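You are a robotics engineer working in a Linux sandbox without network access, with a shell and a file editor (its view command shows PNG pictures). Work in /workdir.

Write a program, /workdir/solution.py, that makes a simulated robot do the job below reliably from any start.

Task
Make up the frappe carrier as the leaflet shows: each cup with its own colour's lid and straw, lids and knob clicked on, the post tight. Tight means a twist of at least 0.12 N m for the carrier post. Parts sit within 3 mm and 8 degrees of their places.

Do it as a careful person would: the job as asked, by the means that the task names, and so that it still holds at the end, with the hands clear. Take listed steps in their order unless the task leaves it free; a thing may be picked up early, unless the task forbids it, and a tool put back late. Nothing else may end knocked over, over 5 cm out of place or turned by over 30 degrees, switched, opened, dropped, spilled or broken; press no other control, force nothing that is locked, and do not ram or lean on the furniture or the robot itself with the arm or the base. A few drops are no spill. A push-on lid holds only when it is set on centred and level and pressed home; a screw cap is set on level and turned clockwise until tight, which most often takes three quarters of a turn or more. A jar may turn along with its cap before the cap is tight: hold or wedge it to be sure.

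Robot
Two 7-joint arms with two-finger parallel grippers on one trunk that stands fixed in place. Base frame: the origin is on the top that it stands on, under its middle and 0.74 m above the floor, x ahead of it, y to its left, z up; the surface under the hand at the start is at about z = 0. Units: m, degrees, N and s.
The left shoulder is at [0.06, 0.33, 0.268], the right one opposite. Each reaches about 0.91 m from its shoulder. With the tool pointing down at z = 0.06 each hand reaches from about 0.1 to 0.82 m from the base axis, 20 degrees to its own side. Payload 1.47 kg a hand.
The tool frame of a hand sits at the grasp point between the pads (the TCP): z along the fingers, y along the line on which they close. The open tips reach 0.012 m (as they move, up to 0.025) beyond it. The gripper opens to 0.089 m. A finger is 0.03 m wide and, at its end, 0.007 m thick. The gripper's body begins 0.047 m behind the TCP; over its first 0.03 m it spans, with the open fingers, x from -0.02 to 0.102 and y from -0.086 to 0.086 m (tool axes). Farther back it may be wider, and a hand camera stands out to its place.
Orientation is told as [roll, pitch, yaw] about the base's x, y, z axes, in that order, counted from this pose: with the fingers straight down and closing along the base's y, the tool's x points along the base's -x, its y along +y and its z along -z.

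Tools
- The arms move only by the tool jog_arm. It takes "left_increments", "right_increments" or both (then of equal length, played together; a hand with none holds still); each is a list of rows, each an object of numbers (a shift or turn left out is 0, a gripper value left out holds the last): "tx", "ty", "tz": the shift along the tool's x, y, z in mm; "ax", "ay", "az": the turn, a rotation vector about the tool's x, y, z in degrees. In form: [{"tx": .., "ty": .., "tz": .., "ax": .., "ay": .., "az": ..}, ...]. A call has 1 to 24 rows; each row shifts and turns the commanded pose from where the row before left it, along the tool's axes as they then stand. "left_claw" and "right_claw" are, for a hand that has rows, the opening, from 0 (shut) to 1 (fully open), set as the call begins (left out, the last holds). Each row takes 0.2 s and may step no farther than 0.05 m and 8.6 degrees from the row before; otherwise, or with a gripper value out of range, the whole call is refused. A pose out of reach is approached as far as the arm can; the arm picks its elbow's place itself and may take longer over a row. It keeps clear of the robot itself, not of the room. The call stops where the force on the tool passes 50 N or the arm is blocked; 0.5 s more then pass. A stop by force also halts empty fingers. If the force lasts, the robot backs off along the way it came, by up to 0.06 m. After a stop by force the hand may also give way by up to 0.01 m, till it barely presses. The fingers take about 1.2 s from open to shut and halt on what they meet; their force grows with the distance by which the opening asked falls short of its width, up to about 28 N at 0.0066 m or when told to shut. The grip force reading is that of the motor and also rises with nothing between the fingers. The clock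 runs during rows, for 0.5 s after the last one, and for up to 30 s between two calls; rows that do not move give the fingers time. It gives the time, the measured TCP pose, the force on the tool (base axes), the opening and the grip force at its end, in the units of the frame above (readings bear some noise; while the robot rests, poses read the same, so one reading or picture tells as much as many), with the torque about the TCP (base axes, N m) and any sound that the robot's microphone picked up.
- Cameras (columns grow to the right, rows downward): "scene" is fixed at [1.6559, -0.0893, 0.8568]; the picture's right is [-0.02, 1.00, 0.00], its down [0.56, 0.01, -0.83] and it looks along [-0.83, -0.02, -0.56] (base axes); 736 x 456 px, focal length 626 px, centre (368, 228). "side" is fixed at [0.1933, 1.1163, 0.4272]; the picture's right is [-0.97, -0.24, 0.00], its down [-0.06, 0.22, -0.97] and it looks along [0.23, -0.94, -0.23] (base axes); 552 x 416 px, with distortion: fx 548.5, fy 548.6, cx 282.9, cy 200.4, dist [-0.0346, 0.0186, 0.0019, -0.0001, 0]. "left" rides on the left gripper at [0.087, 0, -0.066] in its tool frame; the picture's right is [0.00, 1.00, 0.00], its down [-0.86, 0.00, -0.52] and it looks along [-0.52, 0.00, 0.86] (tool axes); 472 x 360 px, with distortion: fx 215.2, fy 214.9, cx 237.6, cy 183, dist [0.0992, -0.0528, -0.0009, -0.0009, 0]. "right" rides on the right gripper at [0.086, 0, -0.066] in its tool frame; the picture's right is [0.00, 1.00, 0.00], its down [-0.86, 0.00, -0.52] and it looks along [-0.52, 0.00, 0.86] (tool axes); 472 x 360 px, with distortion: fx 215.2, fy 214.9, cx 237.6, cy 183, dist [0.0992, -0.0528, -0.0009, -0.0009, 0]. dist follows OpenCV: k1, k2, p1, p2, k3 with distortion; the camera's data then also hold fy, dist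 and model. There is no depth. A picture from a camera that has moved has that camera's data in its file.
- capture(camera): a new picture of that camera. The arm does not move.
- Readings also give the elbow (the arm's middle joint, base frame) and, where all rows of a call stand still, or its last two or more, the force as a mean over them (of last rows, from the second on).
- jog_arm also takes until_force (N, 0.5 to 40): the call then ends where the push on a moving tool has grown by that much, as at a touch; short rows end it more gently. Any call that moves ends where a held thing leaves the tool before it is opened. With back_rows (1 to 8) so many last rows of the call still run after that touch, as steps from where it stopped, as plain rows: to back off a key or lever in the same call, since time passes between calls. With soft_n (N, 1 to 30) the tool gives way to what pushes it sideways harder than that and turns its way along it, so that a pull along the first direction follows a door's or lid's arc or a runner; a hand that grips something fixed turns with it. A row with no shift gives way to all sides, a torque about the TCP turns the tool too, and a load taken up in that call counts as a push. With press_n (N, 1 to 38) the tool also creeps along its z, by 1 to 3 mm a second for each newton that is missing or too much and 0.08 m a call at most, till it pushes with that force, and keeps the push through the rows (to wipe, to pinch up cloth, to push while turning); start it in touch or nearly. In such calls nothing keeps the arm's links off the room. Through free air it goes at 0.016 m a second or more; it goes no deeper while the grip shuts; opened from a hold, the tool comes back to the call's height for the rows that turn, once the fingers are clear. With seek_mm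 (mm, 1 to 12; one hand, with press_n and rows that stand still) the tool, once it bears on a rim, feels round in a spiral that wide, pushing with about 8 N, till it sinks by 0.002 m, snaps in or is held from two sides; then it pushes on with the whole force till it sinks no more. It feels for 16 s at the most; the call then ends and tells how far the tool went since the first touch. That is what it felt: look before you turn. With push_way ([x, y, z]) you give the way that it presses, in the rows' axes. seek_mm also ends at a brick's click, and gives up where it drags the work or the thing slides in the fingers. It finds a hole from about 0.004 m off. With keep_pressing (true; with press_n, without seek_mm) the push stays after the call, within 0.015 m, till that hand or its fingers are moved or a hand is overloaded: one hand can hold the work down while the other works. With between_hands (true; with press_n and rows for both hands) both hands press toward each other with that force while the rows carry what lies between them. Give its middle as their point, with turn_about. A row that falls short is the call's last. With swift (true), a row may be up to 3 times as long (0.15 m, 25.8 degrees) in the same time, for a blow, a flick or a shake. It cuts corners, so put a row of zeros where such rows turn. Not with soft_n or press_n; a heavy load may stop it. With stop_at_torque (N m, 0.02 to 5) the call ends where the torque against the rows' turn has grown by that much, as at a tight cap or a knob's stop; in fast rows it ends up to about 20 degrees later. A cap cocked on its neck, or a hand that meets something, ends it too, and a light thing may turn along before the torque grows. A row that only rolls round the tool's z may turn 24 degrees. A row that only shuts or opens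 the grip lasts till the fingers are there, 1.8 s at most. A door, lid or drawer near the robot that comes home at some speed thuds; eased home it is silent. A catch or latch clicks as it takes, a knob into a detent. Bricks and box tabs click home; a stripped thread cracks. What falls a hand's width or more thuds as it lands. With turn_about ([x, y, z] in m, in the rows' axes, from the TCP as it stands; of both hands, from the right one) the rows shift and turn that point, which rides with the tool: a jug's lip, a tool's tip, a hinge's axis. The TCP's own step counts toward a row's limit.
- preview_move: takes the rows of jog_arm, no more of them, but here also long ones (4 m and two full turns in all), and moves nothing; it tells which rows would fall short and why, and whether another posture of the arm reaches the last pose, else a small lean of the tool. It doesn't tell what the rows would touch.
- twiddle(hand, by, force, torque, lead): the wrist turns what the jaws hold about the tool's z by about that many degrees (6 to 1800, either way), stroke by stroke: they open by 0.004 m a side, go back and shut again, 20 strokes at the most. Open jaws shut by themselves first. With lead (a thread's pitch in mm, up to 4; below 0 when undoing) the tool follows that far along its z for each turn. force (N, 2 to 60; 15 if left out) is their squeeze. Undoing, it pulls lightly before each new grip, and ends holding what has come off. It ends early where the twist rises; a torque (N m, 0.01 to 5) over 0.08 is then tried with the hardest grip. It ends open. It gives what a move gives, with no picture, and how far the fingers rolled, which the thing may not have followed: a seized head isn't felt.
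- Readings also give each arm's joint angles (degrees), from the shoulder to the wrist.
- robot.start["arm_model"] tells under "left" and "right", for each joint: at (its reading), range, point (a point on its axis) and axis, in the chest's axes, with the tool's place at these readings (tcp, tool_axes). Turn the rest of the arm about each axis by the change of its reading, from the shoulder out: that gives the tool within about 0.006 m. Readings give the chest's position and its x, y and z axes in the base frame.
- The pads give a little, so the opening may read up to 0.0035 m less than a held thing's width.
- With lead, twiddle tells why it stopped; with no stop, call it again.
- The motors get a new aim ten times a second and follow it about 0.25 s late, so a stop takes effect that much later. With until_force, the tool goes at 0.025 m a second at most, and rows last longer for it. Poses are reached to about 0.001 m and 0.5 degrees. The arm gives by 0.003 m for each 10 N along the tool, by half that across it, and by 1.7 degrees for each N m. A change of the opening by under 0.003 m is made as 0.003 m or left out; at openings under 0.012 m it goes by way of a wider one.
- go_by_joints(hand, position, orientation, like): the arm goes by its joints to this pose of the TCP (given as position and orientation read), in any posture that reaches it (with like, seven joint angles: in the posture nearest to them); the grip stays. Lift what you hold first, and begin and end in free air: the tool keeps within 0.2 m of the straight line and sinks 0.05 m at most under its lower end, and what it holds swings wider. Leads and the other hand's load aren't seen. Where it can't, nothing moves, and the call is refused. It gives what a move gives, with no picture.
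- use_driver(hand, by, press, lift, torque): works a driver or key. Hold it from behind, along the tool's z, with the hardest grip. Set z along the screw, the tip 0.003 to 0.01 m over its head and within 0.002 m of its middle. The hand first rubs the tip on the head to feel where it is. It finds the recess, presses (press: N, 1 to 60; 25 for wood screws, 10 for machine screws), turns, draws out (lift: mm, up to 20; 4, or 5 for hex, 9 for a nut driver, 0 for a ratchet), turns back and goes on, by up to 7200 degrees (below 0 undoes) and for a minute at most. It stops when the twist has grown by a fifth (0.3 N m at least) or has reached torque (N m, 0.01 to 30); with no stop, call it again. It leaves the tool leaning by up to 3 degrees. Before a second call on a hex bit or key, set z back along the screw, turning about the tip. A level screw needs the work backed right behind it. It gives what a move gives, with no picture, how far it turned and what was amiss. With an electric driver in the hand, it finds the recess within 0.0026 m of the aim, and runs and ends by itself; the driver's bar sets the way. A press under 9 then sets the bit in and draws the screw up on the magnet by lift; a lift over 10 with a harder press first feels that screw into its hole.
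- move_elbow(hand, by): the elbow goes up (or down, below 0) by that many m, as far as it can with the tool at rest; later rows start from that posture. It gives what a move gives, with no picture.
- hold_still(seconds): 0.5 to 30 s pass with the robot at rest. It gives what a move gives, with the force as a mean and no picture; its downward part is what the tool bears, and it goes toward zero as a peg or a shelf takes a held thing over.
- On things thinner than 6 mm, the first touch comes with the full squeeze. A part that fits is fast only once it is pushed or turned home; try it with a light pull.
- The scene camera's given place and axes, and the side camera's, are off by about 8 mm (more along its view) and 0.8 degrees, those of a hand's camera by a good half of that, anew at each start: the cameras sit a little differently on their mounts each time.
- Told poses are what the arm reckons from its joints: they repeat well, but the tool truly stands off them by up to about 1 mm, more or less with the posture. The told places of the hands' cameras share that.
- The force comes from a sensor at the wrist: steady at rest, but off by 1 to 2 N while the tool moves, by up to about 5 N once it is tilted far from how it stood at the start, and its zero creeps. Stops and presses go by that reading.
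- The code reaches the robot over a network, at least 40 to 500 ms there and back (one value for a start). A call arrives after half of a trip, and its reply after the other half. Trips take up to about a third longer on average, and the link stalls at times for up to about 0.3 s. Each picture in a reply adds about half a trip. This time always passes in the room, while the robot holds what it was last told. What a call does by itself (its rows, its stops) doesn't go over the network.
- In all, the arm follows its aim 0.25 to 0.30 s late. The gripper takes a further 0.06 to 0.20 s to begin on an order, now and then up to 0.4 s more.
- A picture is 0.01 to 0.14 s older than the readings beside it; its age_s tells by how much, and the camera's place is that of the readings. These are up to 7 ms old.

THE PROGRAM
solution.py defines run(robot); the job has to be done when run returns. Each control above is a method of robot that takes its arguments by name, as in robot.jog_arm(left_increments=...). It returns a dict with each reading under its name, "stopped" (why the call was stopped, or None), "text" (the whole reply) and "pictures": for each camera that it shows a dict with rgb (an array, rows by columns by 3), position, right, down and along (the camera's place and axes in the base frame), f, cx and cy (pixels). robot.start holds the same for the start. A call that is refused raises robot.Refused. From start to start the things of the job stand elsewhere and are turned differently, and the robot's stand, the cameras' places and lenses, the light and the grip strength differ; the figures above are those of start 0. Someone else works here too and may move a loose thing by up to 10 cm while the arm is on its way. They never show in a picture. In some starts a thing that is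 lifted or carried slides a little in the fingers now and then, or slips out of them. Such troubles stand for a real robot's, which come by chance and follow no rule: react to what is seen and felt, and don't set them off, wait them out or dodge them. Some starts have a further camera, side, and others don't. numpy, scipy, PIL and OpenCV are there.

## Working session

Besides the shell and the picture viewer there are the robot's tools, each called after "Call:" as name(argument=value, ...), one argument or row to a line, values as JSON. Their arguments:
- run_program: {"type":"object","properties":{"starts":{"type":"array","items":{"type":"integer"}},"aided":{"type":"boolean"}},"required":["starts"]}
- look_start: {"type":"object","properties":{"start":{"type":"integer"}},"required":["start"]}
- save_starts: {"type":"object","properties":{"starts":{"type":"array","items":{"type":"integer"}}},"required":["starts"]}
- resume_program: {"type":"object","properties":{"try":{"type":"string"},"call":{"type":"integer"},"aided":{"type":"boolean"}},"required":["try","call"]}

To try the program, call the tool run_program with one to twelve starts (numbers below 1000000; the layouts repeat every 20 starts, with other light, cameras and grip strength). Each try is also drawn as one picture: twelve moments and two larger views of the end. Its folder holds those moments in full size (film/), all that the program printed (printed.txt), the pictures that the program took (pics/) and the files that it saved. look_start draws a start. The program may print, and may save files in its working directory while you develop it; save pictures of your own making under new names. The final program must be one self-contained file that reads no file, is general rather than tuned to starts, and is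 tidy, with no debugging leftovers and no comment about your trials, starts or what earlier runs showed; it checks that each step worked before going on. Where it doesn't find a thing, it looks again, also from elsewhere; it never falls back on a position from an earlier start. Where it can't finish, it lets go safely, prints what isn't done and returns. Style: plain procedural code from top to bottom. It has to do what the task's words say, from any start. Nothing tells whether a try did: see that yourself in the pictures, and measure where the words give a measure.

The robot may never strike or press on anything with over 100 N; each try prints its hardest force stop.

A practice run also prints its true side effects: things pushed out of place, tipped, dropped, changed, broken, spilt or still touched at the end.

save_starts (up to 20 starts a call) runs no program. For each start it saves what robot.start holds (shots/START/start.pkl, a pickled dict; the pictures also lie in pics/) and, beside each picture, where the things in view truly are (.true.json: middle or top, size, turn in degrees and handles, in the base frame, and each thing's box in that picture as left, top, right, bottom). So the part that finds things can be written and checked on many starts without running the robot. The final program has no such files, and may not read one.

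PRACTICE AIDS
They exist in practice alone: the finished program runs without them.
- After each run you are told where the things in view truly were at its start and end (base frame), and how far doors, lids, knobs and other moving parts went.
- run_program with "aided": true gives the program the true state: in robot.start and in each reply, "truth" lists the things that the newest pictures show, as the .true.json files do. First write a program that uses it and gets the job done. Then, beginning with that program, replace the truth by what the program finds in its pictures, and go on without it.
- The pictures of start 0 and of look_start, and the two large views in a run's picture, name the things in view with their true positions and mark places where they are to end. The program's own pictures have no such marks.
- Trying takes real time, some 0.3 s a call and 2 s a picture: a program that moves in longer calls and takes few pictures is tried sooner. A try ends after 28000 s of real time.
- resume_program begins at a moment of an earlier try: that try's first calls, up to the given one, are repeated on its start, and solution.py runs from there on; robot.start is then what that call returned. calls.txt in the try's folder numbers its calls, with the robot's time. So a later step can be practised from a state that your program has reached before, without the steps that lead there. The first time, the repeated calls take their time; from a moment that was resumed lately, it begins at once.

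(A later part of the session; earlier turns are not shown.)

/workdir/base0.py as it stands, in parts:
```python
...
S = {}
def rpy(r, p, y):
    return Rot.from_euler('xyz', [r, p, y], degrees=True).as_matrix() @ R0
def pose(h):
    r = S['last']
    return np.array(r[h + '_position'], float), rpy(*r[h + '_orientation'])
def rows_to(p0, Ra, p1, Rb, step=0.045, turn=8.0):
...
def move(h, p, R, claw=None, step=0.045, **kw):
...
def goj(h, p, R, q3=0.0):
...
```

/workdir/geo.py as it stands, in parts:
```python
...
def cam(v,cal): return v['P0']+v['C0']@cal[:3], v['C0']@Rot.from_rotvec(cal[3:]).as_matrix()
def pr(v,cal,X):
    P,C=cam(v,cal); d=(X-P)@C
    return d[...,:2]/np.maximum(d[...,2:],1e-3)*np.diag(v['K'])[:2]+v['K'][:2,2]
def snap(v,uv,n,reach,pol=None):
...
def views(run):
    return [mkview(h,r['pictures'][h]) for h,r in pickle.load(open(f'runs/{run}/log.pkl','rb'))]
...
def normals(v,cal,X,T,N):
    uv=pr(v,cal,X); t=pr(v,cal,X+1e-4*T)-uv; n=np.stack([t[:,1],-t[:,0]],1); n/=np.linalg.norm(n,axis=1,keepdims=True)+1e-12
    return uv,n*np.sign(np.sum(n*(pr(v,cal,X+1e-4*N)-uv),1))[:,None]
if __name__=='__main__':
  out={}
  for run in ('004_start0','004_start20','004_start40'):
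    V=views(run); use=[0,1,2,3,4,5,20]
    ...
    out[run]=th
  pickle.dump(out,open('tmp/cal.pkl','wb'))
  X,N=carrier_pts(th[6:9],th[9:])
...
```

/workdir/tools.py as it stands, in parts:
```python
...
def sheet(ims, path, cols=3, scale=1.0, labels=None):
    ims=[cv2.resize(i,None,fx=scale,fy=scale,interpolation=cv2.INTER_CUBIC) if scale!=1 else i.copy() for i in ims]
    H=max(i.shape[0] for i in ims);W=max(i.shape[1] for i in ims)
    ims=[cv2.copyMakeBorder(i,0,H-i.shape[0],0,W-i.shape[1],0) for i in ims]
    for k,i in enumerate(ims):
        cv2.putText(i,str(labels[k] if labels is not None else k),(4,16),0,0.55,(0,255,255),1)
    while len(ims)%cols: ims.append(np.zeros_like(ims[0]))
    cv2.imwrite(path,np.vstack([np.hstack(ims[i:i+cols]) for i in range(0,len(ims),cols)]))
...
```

View /workdir/tmp/a.png

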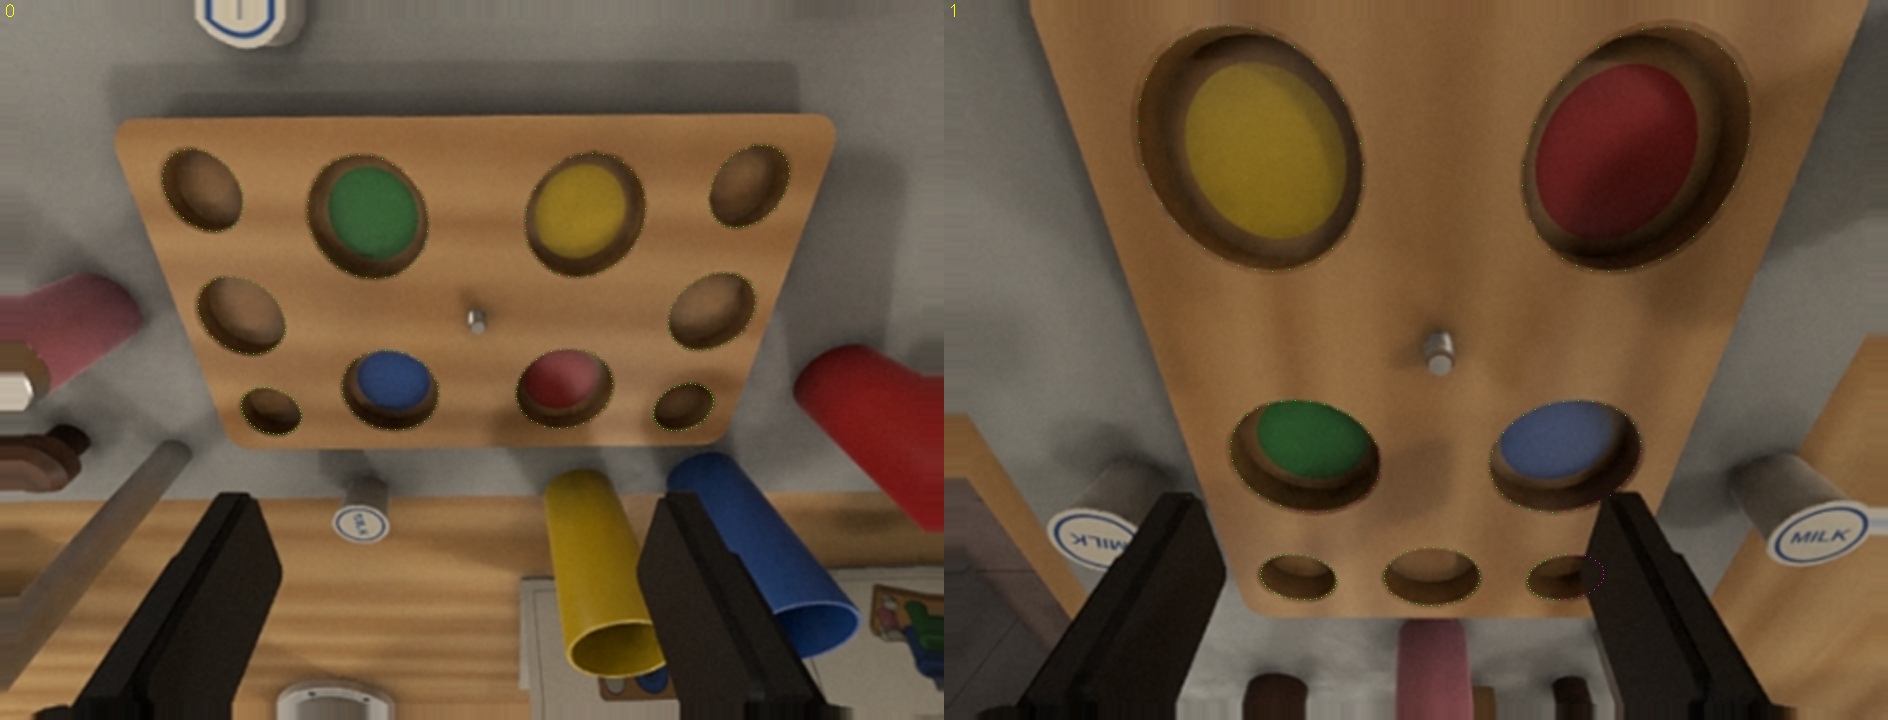

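```bash
cd /workdir; cat > geo2.py <<'EOF'
from geo import *
def contour(prof,b,a,P,n=36,m=6):
    prof=np.array(prof,float); d=P-b; H=d@a; u=d-H*a; D=np.linalg.norm(u); u/=D; w=np.cross(a,u)
    seg=np.diff(prof,axis=0); nr=np.stack([seg[:,1],-seg[:,0]],1); nr/=np.linalg.norm(nr,axis=1,keepdims=True)
    t=(np.arange(n)+0.5)*2*np.pi/n; out=[]
    face=lambda k,c: nr[k,0]*(D*c-prof[k,0])+nr[k,1]*(H-prof[k,1])>0
    for k in range(1,len(prof)-1):
        out.append((np.full(n,prof[k,0]),np.full(n,prof[k,1]),t,np.zeros((n,2)),np.tile(nr[k-1]+nr[k],(n,1)),(face(k-1,np.cos(t))|face(k,np.cos(t)))*np.where(face(k-1,np.cos(t))^face(k,np.cos(t)),1,0.5)))
    for k in range(len(seg)):
        if seg[k,1]>0.003:
            c=(prof[k,0]-nr[k,1]*(H-prof[k,1])/nr[k,0])/D; f=np.tile((np.arange(m)+0.5)/m,2)
            out.append((prof[k,0]+f*seg[k,0],prof[k,1]+f*seg[k,1],np.repeat([1,-1],m)*np.arccos(np.clip(c,-1,1)),np.tile(seg[k],(2*m,1)),np.tile(nr[k],(2*m,1)),np.full(2*m,1.0*(abs(c)<1))))
    r,z,t,tg,nn,vis=[np.concatenate(x) for x in zip(*out)]
    e=np.cos(t)[:,None]*u+np.sin(t)[:,None]*w
    X=b+r[:,None]*e+z[:,None]*a
    T=np.where(tg[:,1:]>0,(tg[:,:1]*e+tg[:,1:]*a)*50,np.cross(a,e))
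    for rj,zj in np.concatenate([prof,(prof[1:]+prof[:-1])/2]):
        s=(zj-z)/(H-z); q=np.hypot(r*np.cos(t)*(1-s)+s*D,r*np.sin(t)*(1-s))
        vis=vis*~((s>1e-4)&(s<1)&(q<rj-2e-4))
    return X,T,nn[:,:1]*e+nn[:,1:]*a,vis
CAL=pickle.load(open('tmp/cal.pkl','rb'))
def fitshape(name,fn,g0,items,reaches=(6,4,3,2,2,1.5)):
    V={r:views(r) for r in {i[0] for i in items}}
    th=np.r_[np.ravel([i[2] for i in items]),g0]; n=2*len(items); up=np.array([0,0,1.0])
    for it,reach in enumerate(reaches):
        obs=[]
        for k,(run,idx,_) in enumerate(items):
            cal=CAL[run][:6]
            for i in idx:
                v=V[run][i]; X,T,N,vis=contour(fn(th[n:]),np.r_[th[2*k:2*k+2],0.008],up,cam(v,cal)[0])
                uv,nn=normals(v,cal,X,T,N); off,w=snap(v,uv,nn,reach); obs.append((k,v,cal,uv+off[:,None]*nn,nn,w*vis))
        nf=n if it<2 else len(th)
        def res(x):
            t=np.r_[x,th[nf:]]
            return np.concatenate([w*np.sum((pr(v,cal,contour(fn(t[n:]),np.r_[t[2*k:2*k+2],0.008],up,cam(v,cal)[0])[0])-q)*nn,1) for k,v,cal,q,nn,w in obs]+[(t[n:]-g0)/0.005])
        r=least_squares(res,th[:nf],loss='cauchy',f_scale=reach/4,x_scale=1e-3,max_nfev=10); th[:nf]=r.x
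    print(name,th[:n],th[n:]*1000,np.median(np.abs(r.fun[r.fun!=0])))
    ims=[]
    for k,v,cal,q,nn,w in obs[:4]:
        X,_,_,vis=contour(fn(th[n:]),np.r_[th[2*k:2*k+2],0.008],up,cam(v,cal)[0]); uv=pr(v,cal,X)[vis>0]
        c=(uv.max(0)+uv.min(0))/2; h=(uv.max(0)-uv.min(0)).max()/2+6; sc=110/h
        M=np.array([[sc,0,110-sc*c[0]],[0,sc,110-sc*c[1]]]); o=cv2.warpAffine(np.clip(v['raw'][:,:,::-1],0,255).astype(np.uint8),M,(220,220),flags=cv2.INTER_CUBIC)
        for x,y in uv@M[:,:2].T+M[:,2]: cv2.circle(o,(round(x),round(y)),1,(0,255,0),-1)
        ims.append(o)
    return ims+[np.zeros((220,220,3),np.uint8)]*(4-len(ims))
if __name__=='__main__':
    R=['004_start0','004_start20','004_start40']; ims=[]
    ims+=fitshape('cup',lambda g:[(0,0),(g[0],0),(g[1],g[2]),(0,g[2])],np.array([0.0225,0.0275,0.1]),[(r,i,p) for r in R for i,p in (([12,14,13],(0.616,-0.285)),([12,13,14],(0.628,-0.404)),([0,1,5,14,20],(0.454,-0.252)))])
    ims+=fitshape('pot',lambda g:[(0,0),(g[0],0),(g[1],g[2]-0.001),(g[3],g[2]-0.001),(g[3],g[2]),(0,g[2])],np.array([0.013,0.016,0.028,0.0175]),[(r,[6,7,3,0],(0.536,0.037)) for r in R])
    lid=lambda g:[(0,0),(g[0],0),(g[0],g[1]),(g[2],g[1]),(g[2],g[3]),(g[4],g[3]),(g[4],g[3]-0.002)]
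    ims+=fitshape('lid',lid,np.array([0.029,0.008,0.011,0.022,0.005]),[(r,i,p) for r in R for i,p in (([9,8,20],(0.705,-0.098)),([11,9,10,8],(0.793,-0.19)))],(12,8,5,3,2,2,1.5))
    ims+=fitshape('tin',lambda g:[(0,0),(g[0],0),(g[0],g[1]),(g[2],g[1]),(g[2],g[3]),(0,g[3])],np.array([0.018,0.06,0.0195,0.068]),[(r,i,p) for r in R for i,p in (([0,5,20],(0.368,0.032)),([0],(0.392,0.143)))])
    ims+=fitshape('knob',lambda g:[(0,0),(g[0],0),(g[0],g[1]),(g[2],g[2+3]),(g[2],g[3]),(g[4],0.033),(0,0.033)],np.array([0.011,0.014,0.018,0.028,0.013,0.018]),[(r,[1,0,5],(0.267,0.012)) for r in R])
    ims+=fitshape('post',lambda g:[(0,0),(g[0],0),(g[0],g[1]),(g[2],g[1]),(g[2],g[3]),(0,g[3])],np.array([0.01,0.15,0.004,0.162]),[(r,[20,0,1,5],(0.301,-0.039)) for r in R])
    sheet(ims,'tmp/a.png',8)
EOF
python3 geo2.py
```

```text
cup [ 0.6159 -0.2841  0.6275 -0.4027  0.4545 -0.251   0.6158 -0.2847  0.628  -0.4021  0.4548 -0.25    0.6172 -0.286   0.6287 -0.4046  0.4557 -0.2527] [22.884  25.7509 99.9108] 0.432660749884631
pot [0.5344 0.0377 0.5347 0.0386 0.536  0.036 ] [13.89   16.068  27.8797 17.3426] 0.28763775164208766
lid [ 0.701  -0.089   0.7897 -0.1855  0.7011 -0.0882  0.7959 -0.1923  0.7023 -0.0909  0.7866 -0.1823] [29.8123  8.6151 12.4285 22.66    6.3788] 0.26562935075939476
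tin [0.3675 0.032  0.3902 0.1428 0.3677 0.0332 0.3909 0.1443 0.3686 0.0304 0.3912 0.1417] [18.3998 57.2594 18.8581 67.4909] 0.23159696419734452
knob [0.2661 0.0117 0.266  0.0133 0.2666 0.0104] [10.3145 14.     17.6491 27.8162 12.8123 17.6508] 0.1361681563680827
post [ 0.3001 -0.039   0.3001 -0.0375  0.301  -0.0405] [  9.7361 149.8503   3.8292 160.0014] 0.1846849361625952
```

View /workdir/tmp/a.png

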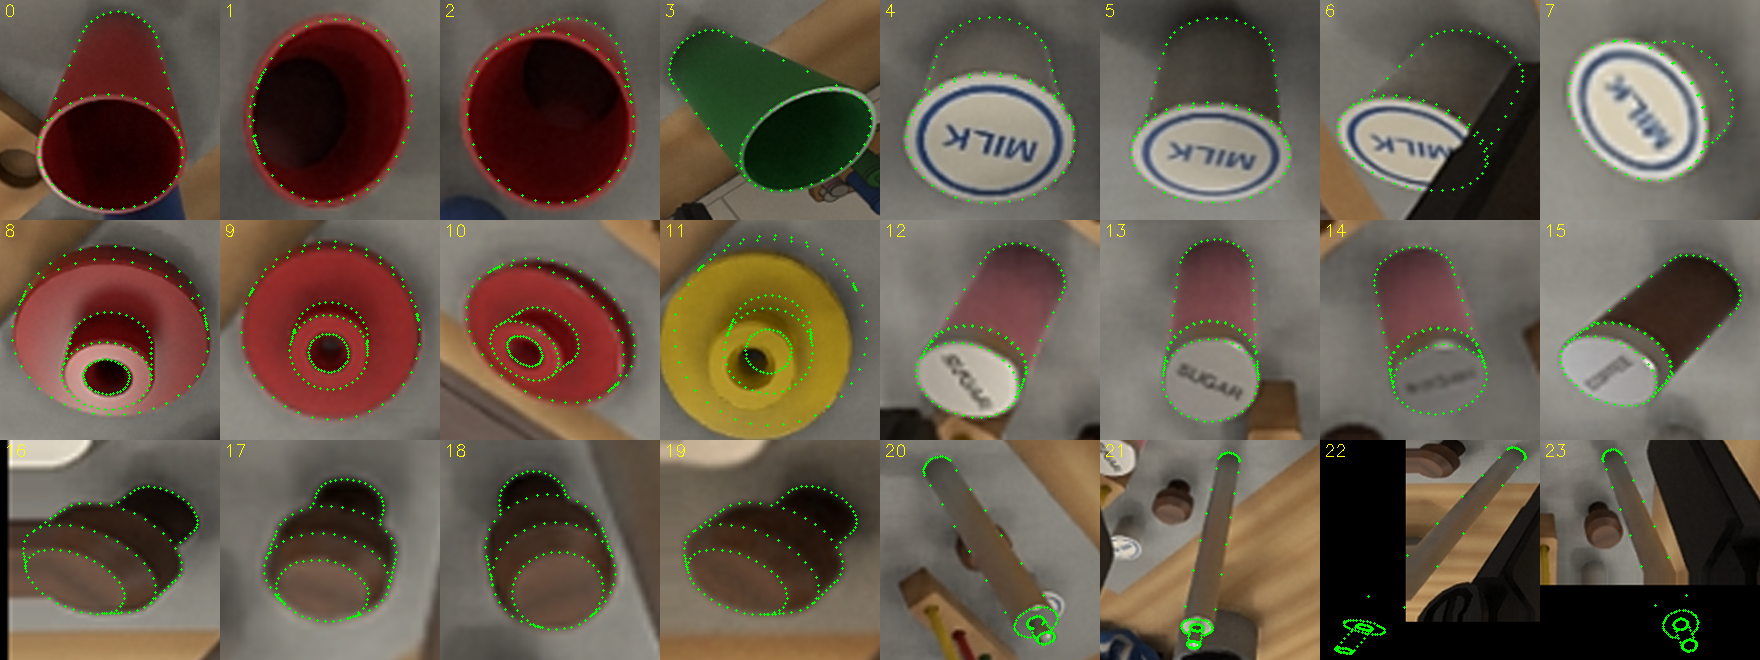

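```bash
cd /workdir
cat base0.py > solution.py; cat >> solution.py <<'EOF'
LOG = open('log.txt', 'w')
CMD = {}
def say(tag, r):
    S['last'] = r
    LOG.write(f"{tag}: t={r['clock']} p={r['right_position']} o={r['right_orientation']} F={r['right_contact_force']} T={r['right_ft_torque']} gap={r['right_finger_gap']} gf={r['right_gripper_force']} stop={r['stopped']} extra={ {k: v for k, v in r.items() if not k.startswith(('left', 'right', 'chest')) and k not in ('text', 'truth', 'pictures', 'clock', 'stopped')} }\n"); LOG.flush()
    return r
def go(p, R):
    r = goj('right', p, R); CMD['p'], CMD['R'] = np.array(p, float), R; say('go', r)
def lin(p, R=None, gap=None, step=0.03, **kw):
    R = CMD['R'] if R is None else R
    rows = rows_to(CMD['p'], CMD['R'], np.array(p, float), R, step)
    if gap is not None: kw['right_claw'] = gap / 0.089
    r = say(f'lin {np.round(p,4)} {kw}', S['robot'].jog_arm(right_increments=rows, **kw))
    CMD['p'], CMD['R'] = pose('right') if r['stopped'] else (np.array(p, float), R)
    return r
def still(n, **kw):
    r = say(f'still {kw}', S['robot'].jog_arm(right_increments=[dict(tx=0.0)] * n, **kw))
    if 'press_n' in kw: CMD['p'] = pose('right')[0]
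    return r
def pick(x, y, z, yaw, gap):
    go([x, y, 0.26], rpy(0, 0, yaw)); lin([x, y, z + 0.05], gap=gap); snap('right'); lin([x, y, z], until_force=6); still(1, right_claw=0.0); lin([x, y, z + 0.03]); snap('right'); lin([x, y, 0.30])
def run(robot):
    S['robot'] = robot; S['last'] = robot.start
    C = np.array([0.5047, -0.1018]); u = np.array([np.cos(np.radians(135.2)), np.sin(np.radians(135.2))]); v = np.array([-u[1], u[0]])
    goj('left', [0.3, 0.4, 0.3], rpy(0, 0, 180))
    pick(0.3001, -0.039, 0.145, 225, 0.05)
    go([*C, 0.24], rpy(0, 0, 225)); lin([*C, 0.185]); snap('right')
    lin([*C, 0.16], step=0.004, until_force=4); snap('right')
    still(5, press_n=8, seek_mm=4); snap('right')
    for k in range(3):
        r = say('twiddle', robot.twiddle(hand='right', by=1080, lead=1.25, torque=0.2)); LOG.write(r['text'] + '\n'); snap('right')
        if r['stopped']: break
    CMD['p'], CMD['R'] = pose('right')
    lin([*C, 0.26], gap=0.05); snap('right')
    pick(0.2661, 0.0117, 0.04, 225, 0.06)
    go([*C, 0.26], rpy(0, 0, 225)); lin([*C, 0.228]); snap('right')
    lin([*C, 0.2], step=0.004, until_force=4); snap('right')
    still(10, press_n=25); snap('right')
    still(1, right_claw=0.7); lin([*C, 0.3]); snap('right')
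    pick(0.5344, 0.0377, 0.044, 135, 0.06)
    w = C + 0.112 * u - 0.056 * v
    go([*w, 0.25], rpy(0, 0, 90)); lin([*w, 0.07]); snap('right'); lin([*w, 0.045], step=0.004, until_force=4); snap('right'); still(1, right_claw=0.6); lin([*w, 0.3])
    pick(0.6159, -0.2841, 0.098, 180, 0.075)
    w = C - 0.046 * u + 0.044 * v
    go([*w, 0.33], rpy(0, 0, 269)); lin([*w, 0.125]); snap('right'); lin([*w, 0.1], step=0.004, until_force=4); snap('right'); still(1, right_claw=0.8); lin([*w, 0.3])
    pick(0.701, -0.089, 0.043, 180, 0.05)
    go([*w, 0.3], rpy(0, 0, 269)); lin([*w, 0.16]); snap('right'); lin([*w, 0.13], step=0.004, until_force=4); snap('right'); still(10, press_n=25); snap('right'); still(1, right_claw=0.6); lin([*w, 0.3]); snap('right')
    pick(0.270, 0.09, 0.148, 135, 0.03)
    lin([0.27, 0.09, 0.38]); go([*w, 0.38], rpy(0, 0, 269)); lin([*w, 0.28]); snap('right'); lin([*w, 0.24], step=0.004, until_force=3); snap('right'); lin([*w, 0.15], step=0.01, until_force=3); snap('right'); still(1, right_claw=0.3); lin([*w, 0.3]); snap('right')
    pickle.dump(S['log'], open('log.pkl', 'wb'))
EOF
sed -i "s/^    print('goj'.*$//; s/^    print('snap'.*$//" solution.py
```

```text
(no output)
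```

Call:
run_program(
  starts=[0],
  aided=true,
)

```text
start 0: the program crashed; ended at 205 s after 71 calls; force stops 0; side effects: frappe knob on the floor; picture: runs/005_start0/film.png
truly, at the start (base frame, m): red frappe cup middle [0.616, -0.285, 0.058], turned -110.0 degrees; red drinking straw middle [0.271, 0.09, 0.085], turned 135.0 degrees; blue frappe cup middle [0.52, -0.3, 0.058], turned 133.0 degrees; blue drinking straw middle [0.22, 0.141, 0.085], turned 135.0 degrees; yellow frappe cup middle [0.454, -0.252, 0.058], turned -169.0 degrees; yellow drinking straw middle [0.296, 0.064, 0.085], turned 135.0 degrees; green frappe cup middle [0.628, -0.404, 0.058], turned -20.0 degrees; green drinking straw middle [0.245, 0.115, 0.085], turned 135.0 degrees; milk portion pot middle [0.357, -0.148, 0.022], turned -130.0 degrees; milk portion pot middle [0.536, 0.037, 0.022], turned 30.0 degrees; milk portion pot middle [0.284, 0.192, 0.022], turned 168.0 degrees; milk portion pot middle [0.214, 0.067, 0.022], turned 115.0 degrees; coffee tin middle [0.392, 0.143, 0.042], turned -57.0 degrees; sugar tin middle [0.368, 0.032, 0.042], turned -162.0 degrees; carrier post middle [0.301, -0.039, 0.089], turned 135.0 degrees; carrying knob middle [0.267, 0.012, 0.025], turned -108.0 degrees
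truly, at the end (base frame, m): red frappe cup middle [0.438, -0.215, 0.042], turned -78.0 degrees; red drinking straw middle [0.271, 0.09, 0.085], turned 135.0 degrees; blue frappe cup middle [0.52, -0.3, 0.058], turned 133.0 degrees; blue drinking straw middle [0.22, 0.141, 0.085], turned 135.0 degrees; yellow frappe cup middle [0.419, -0.291, 0.029], turned 140.0 degrees; yellow drinking straw middle [0.296, 0.064, 0.085], turned 135.0 degrees; green frappe cup middle [0.628, -0.404, 0.058], turned -20.0 degrees; green drinking straw middle [0.245, 0.115, 0.085], turned 135.0 degrees; milk portion pot middle [0.357, -0.148, 0.022], turned -130.0 degrees; milk portion pot middle [0.462, 0.005, 0.035], turned -19.0 degrees; milk portion pot middle [0.284, 0.192, 0.022], turned 168.0 degrees; milk portion pot middle [0.214, 0.067, 0.022], turned 115.0 degrees; coffee tin middle [0.392, 0.143, 0.042], turned -57.0 degrees; sugar tin middle [0.368, 0.032, 0.042], turned -162.0 degrees; carrier post middle [0.498, -0.112, 0.109], turned 137.0 degrees; carrying knob middle [1.221, 0.12, -0.724], turned -145.0 degrees
refused right [0.701, -0.089, 0.26] [0.0, 0.0, 180.0] [21. 56.  0. 28.  0. 96. 21.] [0.00457559] it found no way there; nothing moved
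Traceback (most recent call last):
  File "solution.py", line 125, in run
    pick(0.701, -0.089, 0.043, 180, 0.05)
    ~~~~^^^^^^^^^^^^^^^^^^^^^^^^^^^^^^^^^
  File "solution.py", line 100, in pick
    go([x, y, 0.26], rpy(0, 0, yaw)); lin([x, y, z + 0.05], gap=gap); snap('right'); lin([x, y, z], until_force=6); still(1, right_claw=0.0); lin([x, y, z + 0.03]); snap('right'); lin([x, y, 0.30])
    ~~^^^^^^^^^^^^^^^^^^^^^^^^^^^^^^
  File "solution.py", line 87, in go
    r = goj('right', p, R); CMD['p'], CMD['R'] = np.array(p, float), R; say('go', r)
                                                                        ~~~^^^^^^^^^
  File "solution.py", line 84, in say
    LOG.write(f"{tag}: t={r['clock']} p={r['right_position']} o={r['right_orientation']} F={r['right_contact_force']} T={r['right_ft_torque']} gap={r['right_finger_gap']} gf={r['right_gripper_force']} stop={r['stopped']} extra={ {k: v for k, v in r.items() if not k.startswith(('left', 'right', 'chest')) and k not in ('text', 'truth', 'pictures', 'clock', 'stopped')} }\n"); LOG.flush()
                          ~^^^^^^^^^
TypeError: 'NoneType' object is not subscriptable
```

```bash
cd /workdir; grep -v -E '^(left|right_|chest|clock)' runs/005_start0/log.txt | sed "s/extra={}//; s/'until_force'/uf/; s/'right_claw'/claw/; s/stop=None//" | cut -c1-420 | head -50; python3 -c "
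from tools import *
fs=sorted(glob.glob('runs/005_start0/pics/*right.png'))[1:]
print(len(fs))
sheet([cv2.imread(f)[40:340,100:380] for f in fs],'tmp/a.png',6,labels=[f[-13:-10] for f in fs])"
```

```text
go: t=7.5 p=[0.3001, -0.0391, 0.2603] o=[-0.1, 0.2, -134.8] F=[-0.1, 0.0, 0.0] T=[0.0, -0.02, 0.0] gap=0.0887 gf=0.1  
lin [ 0.3001 -0.039   0.195 ] {claw: 0.5617977528089888}: t=9.0 p=[0.2999, -0.0384, 0.1948] o=[0.0, 0.1, -134.9] F=[0.0, 0.0, 0.0] T=[0.0, 0.01, 0.01] gap=0.05 gf=0.1  
lin [ 0.3001 -0.039   0.145 ] {uf: 6}: t=12.3 p=[0.3, -0.0392, 0.1447] o=[0.0, 0.1, -134.9] F=[-0.1, -0.1, -0.1] T=[0.01, -0.01, 0.0] gap=0.05 gf=0.1  
still {claw: 0.0}: t=14.2 p=[0.2999, -0.0392, 0.1449] o=[0.0, 0.1, -134.9] F=[0.0, -0.1, 0.0] T=[0.0, -0.02, 0.01] gap=0.0199 gf=27.7  
lin [ 0.3001 -0.039   0.175 ] {}: t=15.3 p=[0.2997, -0.0396, 0.1746] o=[0.0, 0.1, -134.8] F=[-0.1, 0.0, -0.6] T=[0.0, -0.02, 0.0] gap=0.0199 gf=28.6  
lin [ 0.3001 -0.039   0.3   ] {}: t=17.6 p=[0.2996, -0.0392, 0.2995] o=[0.0, 0.0, -134.8] F=[-0.3, 0.0, -0.7] T=[0.0, -0.04, 0.01] gap=0.0199 gf=27.8  
go: t=19.3 p=[0.5052, -0.1018, 0.2396] o=[0.0, 0.1, -134.8] F=[-0.4, 0.0, -1.1] T=[-0.01, -0.05, 0.0] gap=0.0199 gf=27.6  
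lin [ 0.5047 -0.1018  0.185 ] {}: t=20.6 p=[0.5051, -0.1018, 0.1857] o=[0.0, 0.2, -134.8] F=[0.1, -0.1, -0.6] T=[0.01, 0.0, 0.0] gap=0.0199 gf=28.3  
lin [ 0.5047 -0.1018  0.16  ] {uf: 4}: t=23.2 p=[0.5047, -0.1027, 0.1686] o=[0.0, 0.1, -134.9] F=[0.3, -0.2, 0.6] T=[-0.03, -0.06, 0.0] gap=0.0199 gf=27.8 stop=stopped in row 6 (right hand): the force on the tool changed by as much as was asked; the commanded pose now lies on the row's line, as far along as the tool got extra={'stopped in row 6 (right hand)': "the force on the tool changed by as much as was asked; th
still {'press_n': 8, 'seek_mm': 4}: t=39.5 p=[0.4993, -0.1115, 0.1709] o=[0.4, 1.1, -134.1] F=[7.9, 1.1, 7.1] T=[0.02, 0.04, -0.02] gap=0.0199 gf=28.1  extra={'the right tool went since the first touch': [-0.0057, -0.0089, 0.0021]}
twiddle: t=103.7 p=[0.4982, -0.1118, 0.1672] o=[0.2, 0.0, 56.1] F=[0.0, 0.3, 0.0] T=[-0.04, 0.0, 0.01] gap=0.0296 gf=0.0  extra={'fingers rolled': 1070.0, 'strokes': 7}
fingers rolled: 1070.0
strokes: 7
twiddle: t=124.6 p=[0.4982, -0.1119, 0.1667] o=[0.0, 0.0, -133.4] F=[0.0, 0.2, 0.2] T=[-0.02, 0.0, 0.01] gap=0.0296 gf=0.1 stop=the twist at the wrist rose to the torque asked for extra={'fingers rolled': 1.0, 'strokes': 2}
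fingers rolled: 1.0
strokes: 2
stopped: the twist at the wrist rose to the torque asked for
lin [ 0.5047 -0.1018  0.26  ] {claw: 0.5617977528089888}: t=126.7 p=[0.5041, -0.1015, 0.2601] o=[0.0, 0.0, -133.4] F=[0.2, 0.2, -0.3] T=[-0.01, 0.03, 0.01] gap=0.0496 gf=0.1  
go: t=129.1 p=[0.2651, 0.0119, 0.2598] o=[0.4, 0.2, -134.8] F=[0.2, 0.8, 0.2] T=[-0.09, 0.04, 0.01] gap=0.0496 gf=0.1  
lin [0.2661 0.0117 0.09  ] {claw: 0.6741573033707865}: t=131.2 p=[0.2659, 0.0121, 0.0898] o=[0.1, -0.1, -134.9] F=[0.2, 0.2, 0.2] T=[-0.03, 0.03, 0.01] gap=0.0597 gf=0.0  
lin [0.2661 0.0117 0.04  ] {uf: 6}: t=134.6 p=[0.2662, 0.0116, 0.0405] o=[0.0, -0.1, -135.0] F=[-0.1, 0.2, 0.0] T=[-0.02, -0.02, 0.01] gap=0.0597 gf=0.1  
still {claw: 0.0}: t=136.4 p=[0.2662, 0.0116, 0.0407] o=[0.0, 0.0, -135.0] F=[-0.2, 0.1, 0.0] T=[-0.03, -0.03, 0.01] gap=0.0355 gf=27.7  
lin [0.2661 0.0117 0.07  ] {}: t=137.7 p=[0.266, 0.0117, 0.0703] o=[0.0, 0.0, -135.0] F=[-0.3, 0.2, -0.3] T=[-0.02, -0.04, 0.01] gap=0.0355 gf=27.9  
lin [0.2661 0.0117 0.3   ] {}: t=140.6 p=[0.2656, 0.011, 0.3002] o=[0.0, 0.0, -135.0] F=[0.0, 0.1, 0.0] T=[-0.01, 0.0, -0.01] gap=0.0355 gf=27.7  
go: t=142.4 p=[0.5049, -0.1025, 0.2592] o=[0.0, -0.1, -135.0] F=[-0.1, -0.2, -0.2] T=[0.03, -0.02, 0.0] gap=0.0355 gf=28.1  
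lin [ 0.5047 -0.1018  0.228 ] {}: t=143.6 p=[0.505, -0.102, 0.2279] o=[0.0, 0.0, -135.0] F=[0.1, 0.2, 0.1] T=[-0.01, 0.02, 0.0] gap=0.0355 gf=27.4  
lin [ 0.5047 -0.1018  0.2   ] {uf: 4}: t=145.7 p=[0.505, -0.1022, 0.2225] o=[0.0, 0.0, -135.0] F=[0.0, 0.1, 0.3] T=[-0.01, 0.03, 0.01] gap=0.0355 gf=28.1 stop=stopped in row 4 (right hand): the force on the tool changed by as much as was asked; the commanded pose now lies on the row's line, as far along as the tool got extra={'stopped in row 4 (right hand)': "the force on the tool changed by as much as was asked; the
still {'press_n': 25}: t=149.0 p=[0.5058, -0.1009, 0.1815] o=[0.1, 0.2, -134.9] F=[1.8, 2.2, 1.2] T=[0.01, -0.04, 0.02] gap=0.0352 gf=28.1  
still {claw: 0.7}: t=151.2 p=[0.5041, -0.1015, 0.1794] o=[0.1, 0.2, -134.9] F=[0.1, 0.1, 0.0] T=[0.0, 0.01, 0.01] gap=0.0616 gf=0.0  extra={'heard': 'thud, thud'}
lin [ 0.5047 -0.1018  0.3   ] {}: t=152.8 p=[0.5036, -0.103, 0.298] o=[0.0, 0.1, -134.9] F=[-0.2, 0.1, 0.0] T=[0.0, -0.03, 0.01] gap=0.0616 gf=0.0  extra={'heard': 'thud'}
go: t=156.4 p=[0.5344, 0.0378, 0.2603] o=[0.0, -0.2, 135.0] F=[0.1, 0.2, 0.0] T=[-0.02, 0.03, 0.01] gap=0.0616 gf=0.1  
lin [0.5344 0.0377 0.094 ] {claw: 0.6741573033707865}: t=158.5 p=[0.5347, 0.0381, 0.094] o=[-0.1, 0.1, 135.1] F=[0.1, 0.0, 0.3] T=[0.02, 0.0, 0.01] gap=0.0587 gf=0.1  
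lin [0.5344 0.0377 0.044 ] {uf: 6}: t=161.8 p=[0.5343, 0.0373, 0.0433] o=[-0.1, 0.1, 135.1] F=[-0.1, 0.2, -0.1] T=[-0.02, 0.0, 0.01] gap=0.0587 gf=0.1  
still {claw: 0.0}: t=163.7 p=[0.5342, 0.0373, 0.0432] o=[-0.1, 0.1, 135.1] F=[0.2, 0.3, 0.5] T=[-0.02, 0.01, 0.02] gap=0.0344 gf=27.9  
lin [0.5344 0.0377 0.074 ] {}: t=164.9 p=[0.5345, 0.0376, 0.0743] o=[-0.1, 0.1, 135.1] F=[0.0, 0.3, 0.3] T=[-0.03, 0.01, 0.0] gap=0.0344 gf=28.4  
lin [0.5344 0.0377 0.3   ] {}: t=168.0 p=[0.5343, 0.0371, 0.2998] o=[-0.1, 0.1, 135.1] F=[-0.1, 0.2, 0.3] T=[-0.02, -0.01, 0.01] gap=0.0344 gf=27.5  
go: t=170.1 p=[0.4647, 0.0165, 0.2497] o=[0.0, 0.0, 90.0] F=[0.2, 0.2, -0.1] T=[-0.02, 0.04, 0.01] gap=0.0344 gf=28.4  
lin [0.4647 0.0169 0.07  ] {}: t=172.1 p=[0.4655, 0.0175, 0.0701] o=[0.0, 0.0, 90.1] F=[-0.1, 0.3, 0.0] T=[-0.04, -0.01, 0.0] gap=0.0344 gf=27.7  
lin [0.4647 0.0169 0.045 ] {uf: 4}: t=174.2 p=[0.4649, 0.0172, 0.0634] o=[0.0, 0.1, 90.1] F=[0.4, 0.1, 0.8] T=[-0.01, 0.04, 0.01] gap=0.0344 gf=27.9 stop=stopped in row 4 (right hand): the force on the tool changed by as much as was asked; the commanded pose now lies on the row's line, as far along as the tool got extra={'stopped in row 4 (right hand)': "the force on the tool changed by as much as was asked; the comm
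still {claw: 0.6}: t=176.2 p=[0.4649, 0.0171, 0.0634] o=[0.1, 0.1, 90.1] F=[0.4, 0.3, 0.1] T=[-0.04, 0.07, 0.01] gap=0.0528 gf=0.0  
lin [0.4647 0.0169 0.3   ] {}: t=178.6 p=[0.4643, 0.0162, 0.2994] o=[0.1, 0.0, 90.1] F=[-0.1, 0.5, 0.1] T=[-0.08, -0.01, 0.01] gap=0.0528 gf=0.0  
go: t=182.2 p=[0.6157, -0.2845, 0.26] o=[0.0, -0.1, 179.9] F=[0.1, 0.3, 0.2] T=[-0.04, 0.02, 0.01] gap=0.0528 gf=0.1  
lin [ 0.6159 -0.2841  0.148 ] {claw: 0.8426966292134832}: t=183.9 p=[0.6162, -0.2842, 0.1483] o=[0.0, -0.1, 179.8] F=[0.2, 0.6, 0.2] T=[-0.08, 0.04, 0.01] gap=0.0749 gf=0.0  
lin [ 0.6159 -0.2841  0.098 ] {uf: 6}: t=187.2 p=[0.6161, -0.2845, 0.0978] o=[0.0, -0.1, 179.8] F=[-0.3, 0.3, 0.5] T=[-0.03, -0.04, 0.01] gap=0.0749 gf=0.0  
still {claw: 0.0}: t=189.3 p=[0.6163, -0.2845, 0.0983] o=[0.0, -0.1, 179.9] F=[-0.2, 0.4, 0.6] T=[-0.05, -0.03, 0.01] gap=0.0536 gf=26.9  
lin [ 0.6159 -0.2841  0.128 ] {}: t=190.5 p=[0.6161, -0.2846, 0.128] o=[0.0, -0.1, 179.9] F=[-0.2, 0.2, -0.1] T=[-0.02, -0.03, 0.01] gap=0.0536 gf=27.0  
lin [ 0.6159 -0.2841  0.3   ] {}: t=193.1 p=[0.6159, -0.2844, 0.2996] o=[0.0, -0.2, 179.9] F=[0.1, 0.4, -0.8] T=[-0.05, 0.03, 0.01] gap=0.0536 gf=27.8  
go: t=195.6 p=[0.506, -0.1647, 0.3303] o=[0.1, -0.1, -90.9] F=[0.1, 0.4, -0.1] T=[-0.04, 0.01, 0.0] gap=0.0536 gf=27.8  
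lin [ 0.5063 -0.1654  0.125 ] {}: t=197.9 p=[0.5067, -0.1649, 0.1252] o=[0.1, 0.0, -91.0] F=[-0.2, 0.0, -0.2] T=[0.0, -0.02, 0.01] gap=0.0536 gf=27.0  
lin [ 0.5063 -0.1654  0.1   ] {uf: 4}: t=200.0 p=[0.5065, -0.1651, 0.1184] o=[0.0, -0.1, -91.0] F=[0.0, -0.1, 0.9] T=[0.0, 0.06, 0.01] gap=0.0536 gf=27.5 stop=stopped in row 4 (right hand): the force on the tool changed by as much as was asked; the commanded pose now lies on the row's line, as far along as the tool got extra={'stopped in row 4 (right hand)': "the force on the tool changed by as much as was asked; the
22
```

View /workdir/tmp/a.png

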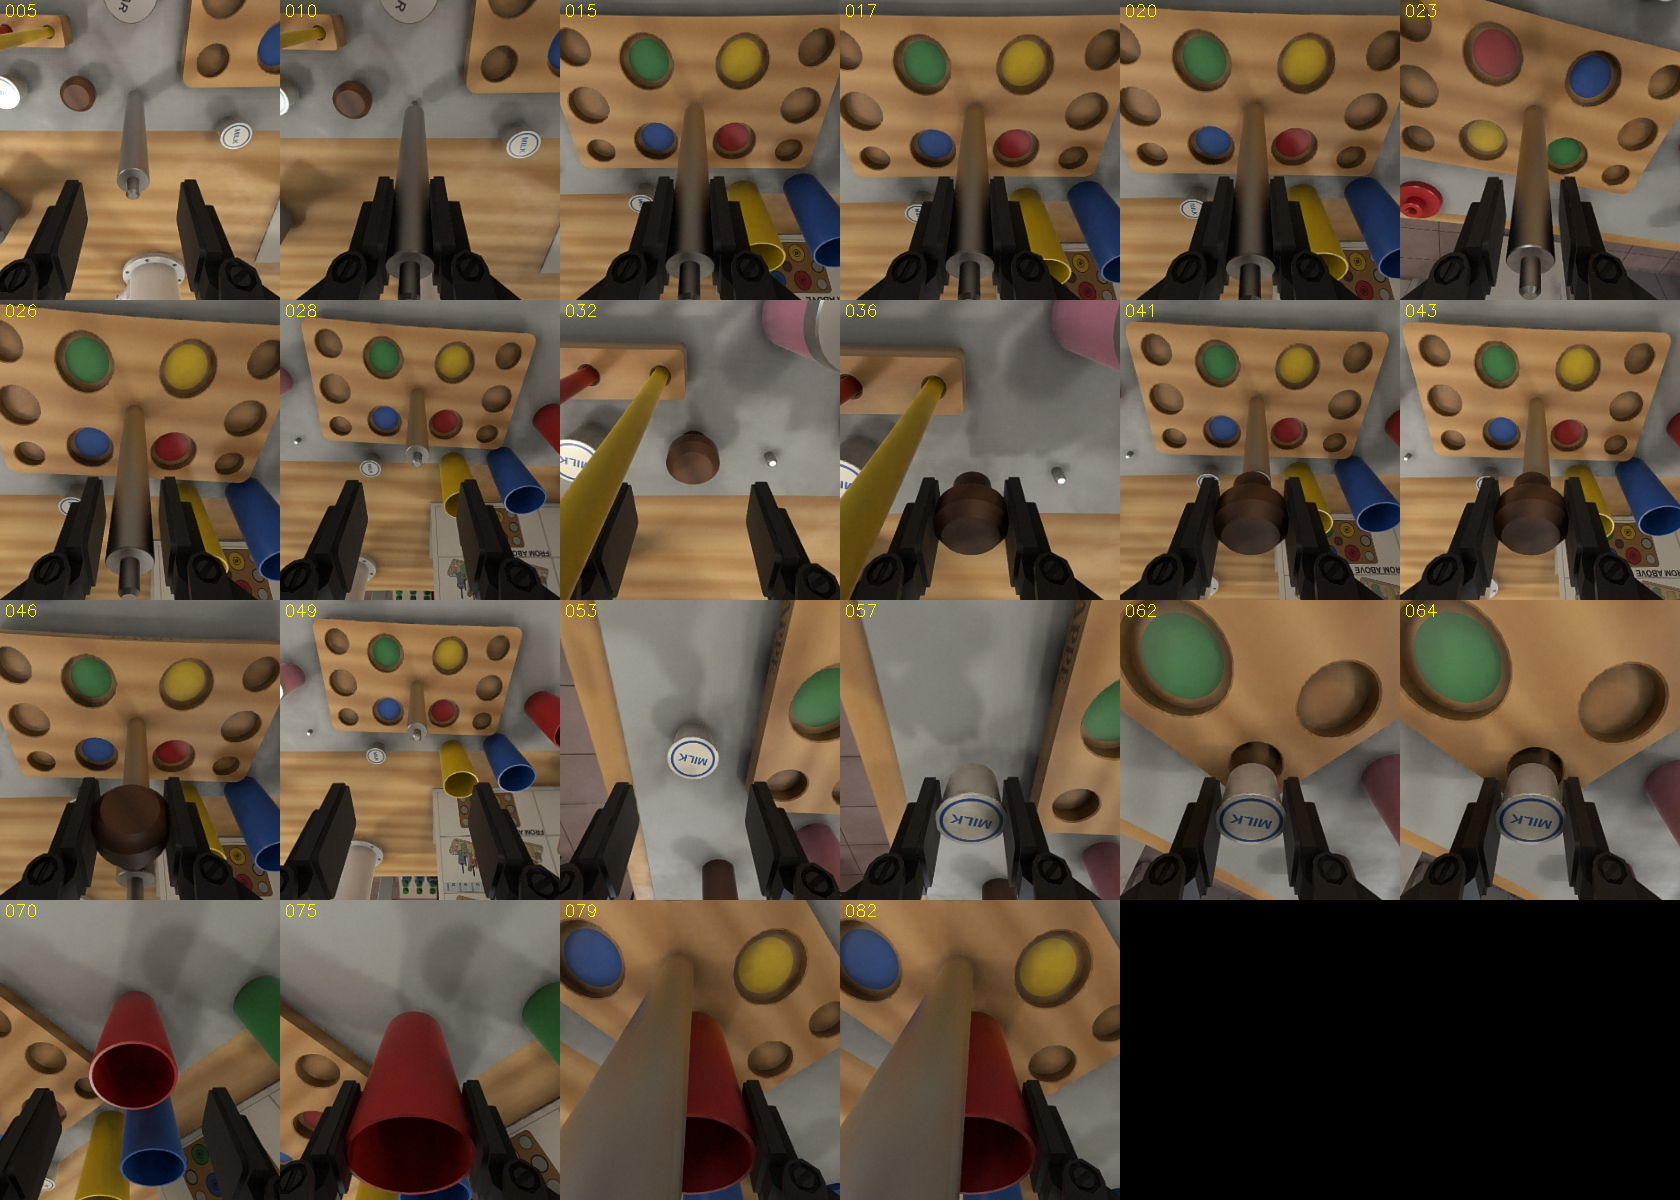

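```bash
cd /workdir
cat base0.py > solution.py; cat >> solution.py <<'EOF'
def aim(a, t):
    ax = np.array([np.sin(np.radians(a)), -np.cos(np.radians(a)), 0])
    return Rot.from_rotvec(ax * t, degrees=True).as_matrix() @ rpy(0, 0, a + 180)
def run(robot):
    S['robot'] = robot; S['last'] = robot.start
    for h in ('left', 'right'):
        p, R = pose(h); move(h, [p[0], p[1], 0.40], R)
    goj('left', [0.2, 0.58, 0.38], aim(45, 0))
    for p, a, t in (([0.47, -0.1, 0.40], 30, 31), ([0.50, -0.36, 0.38], -60, 10), ([0.70, -0.33, 0.27], 0, 31), ([0.66, -0.20, 0.24], 70, 5), ([0.52, -0.16, 0.24], -70, 0),
                    ([0.50, -0.08, 0.2], 20, 15), ([0.46, -0.04, 0.22], 135, 0), ([0.48, 0.12, 0.26], 45, 20), ([0.30, 0.16, 0.27], 100, 20), ([0.28, 0.0, 0.27], 10, 25)):
        goj('right', p, aim(a, t)); snap('right')
    snap('scene')
    pickle.dump(S['log'], open('log.pkl', 'wb'))
EOF
sed -i "s/^    print('goj'.*$/    if r['stopped']: print(r['stopped'])/; s/^    print('snap'.*$//; s/^        print('move'.*$//" solution.py
```

```text
(no output)
```

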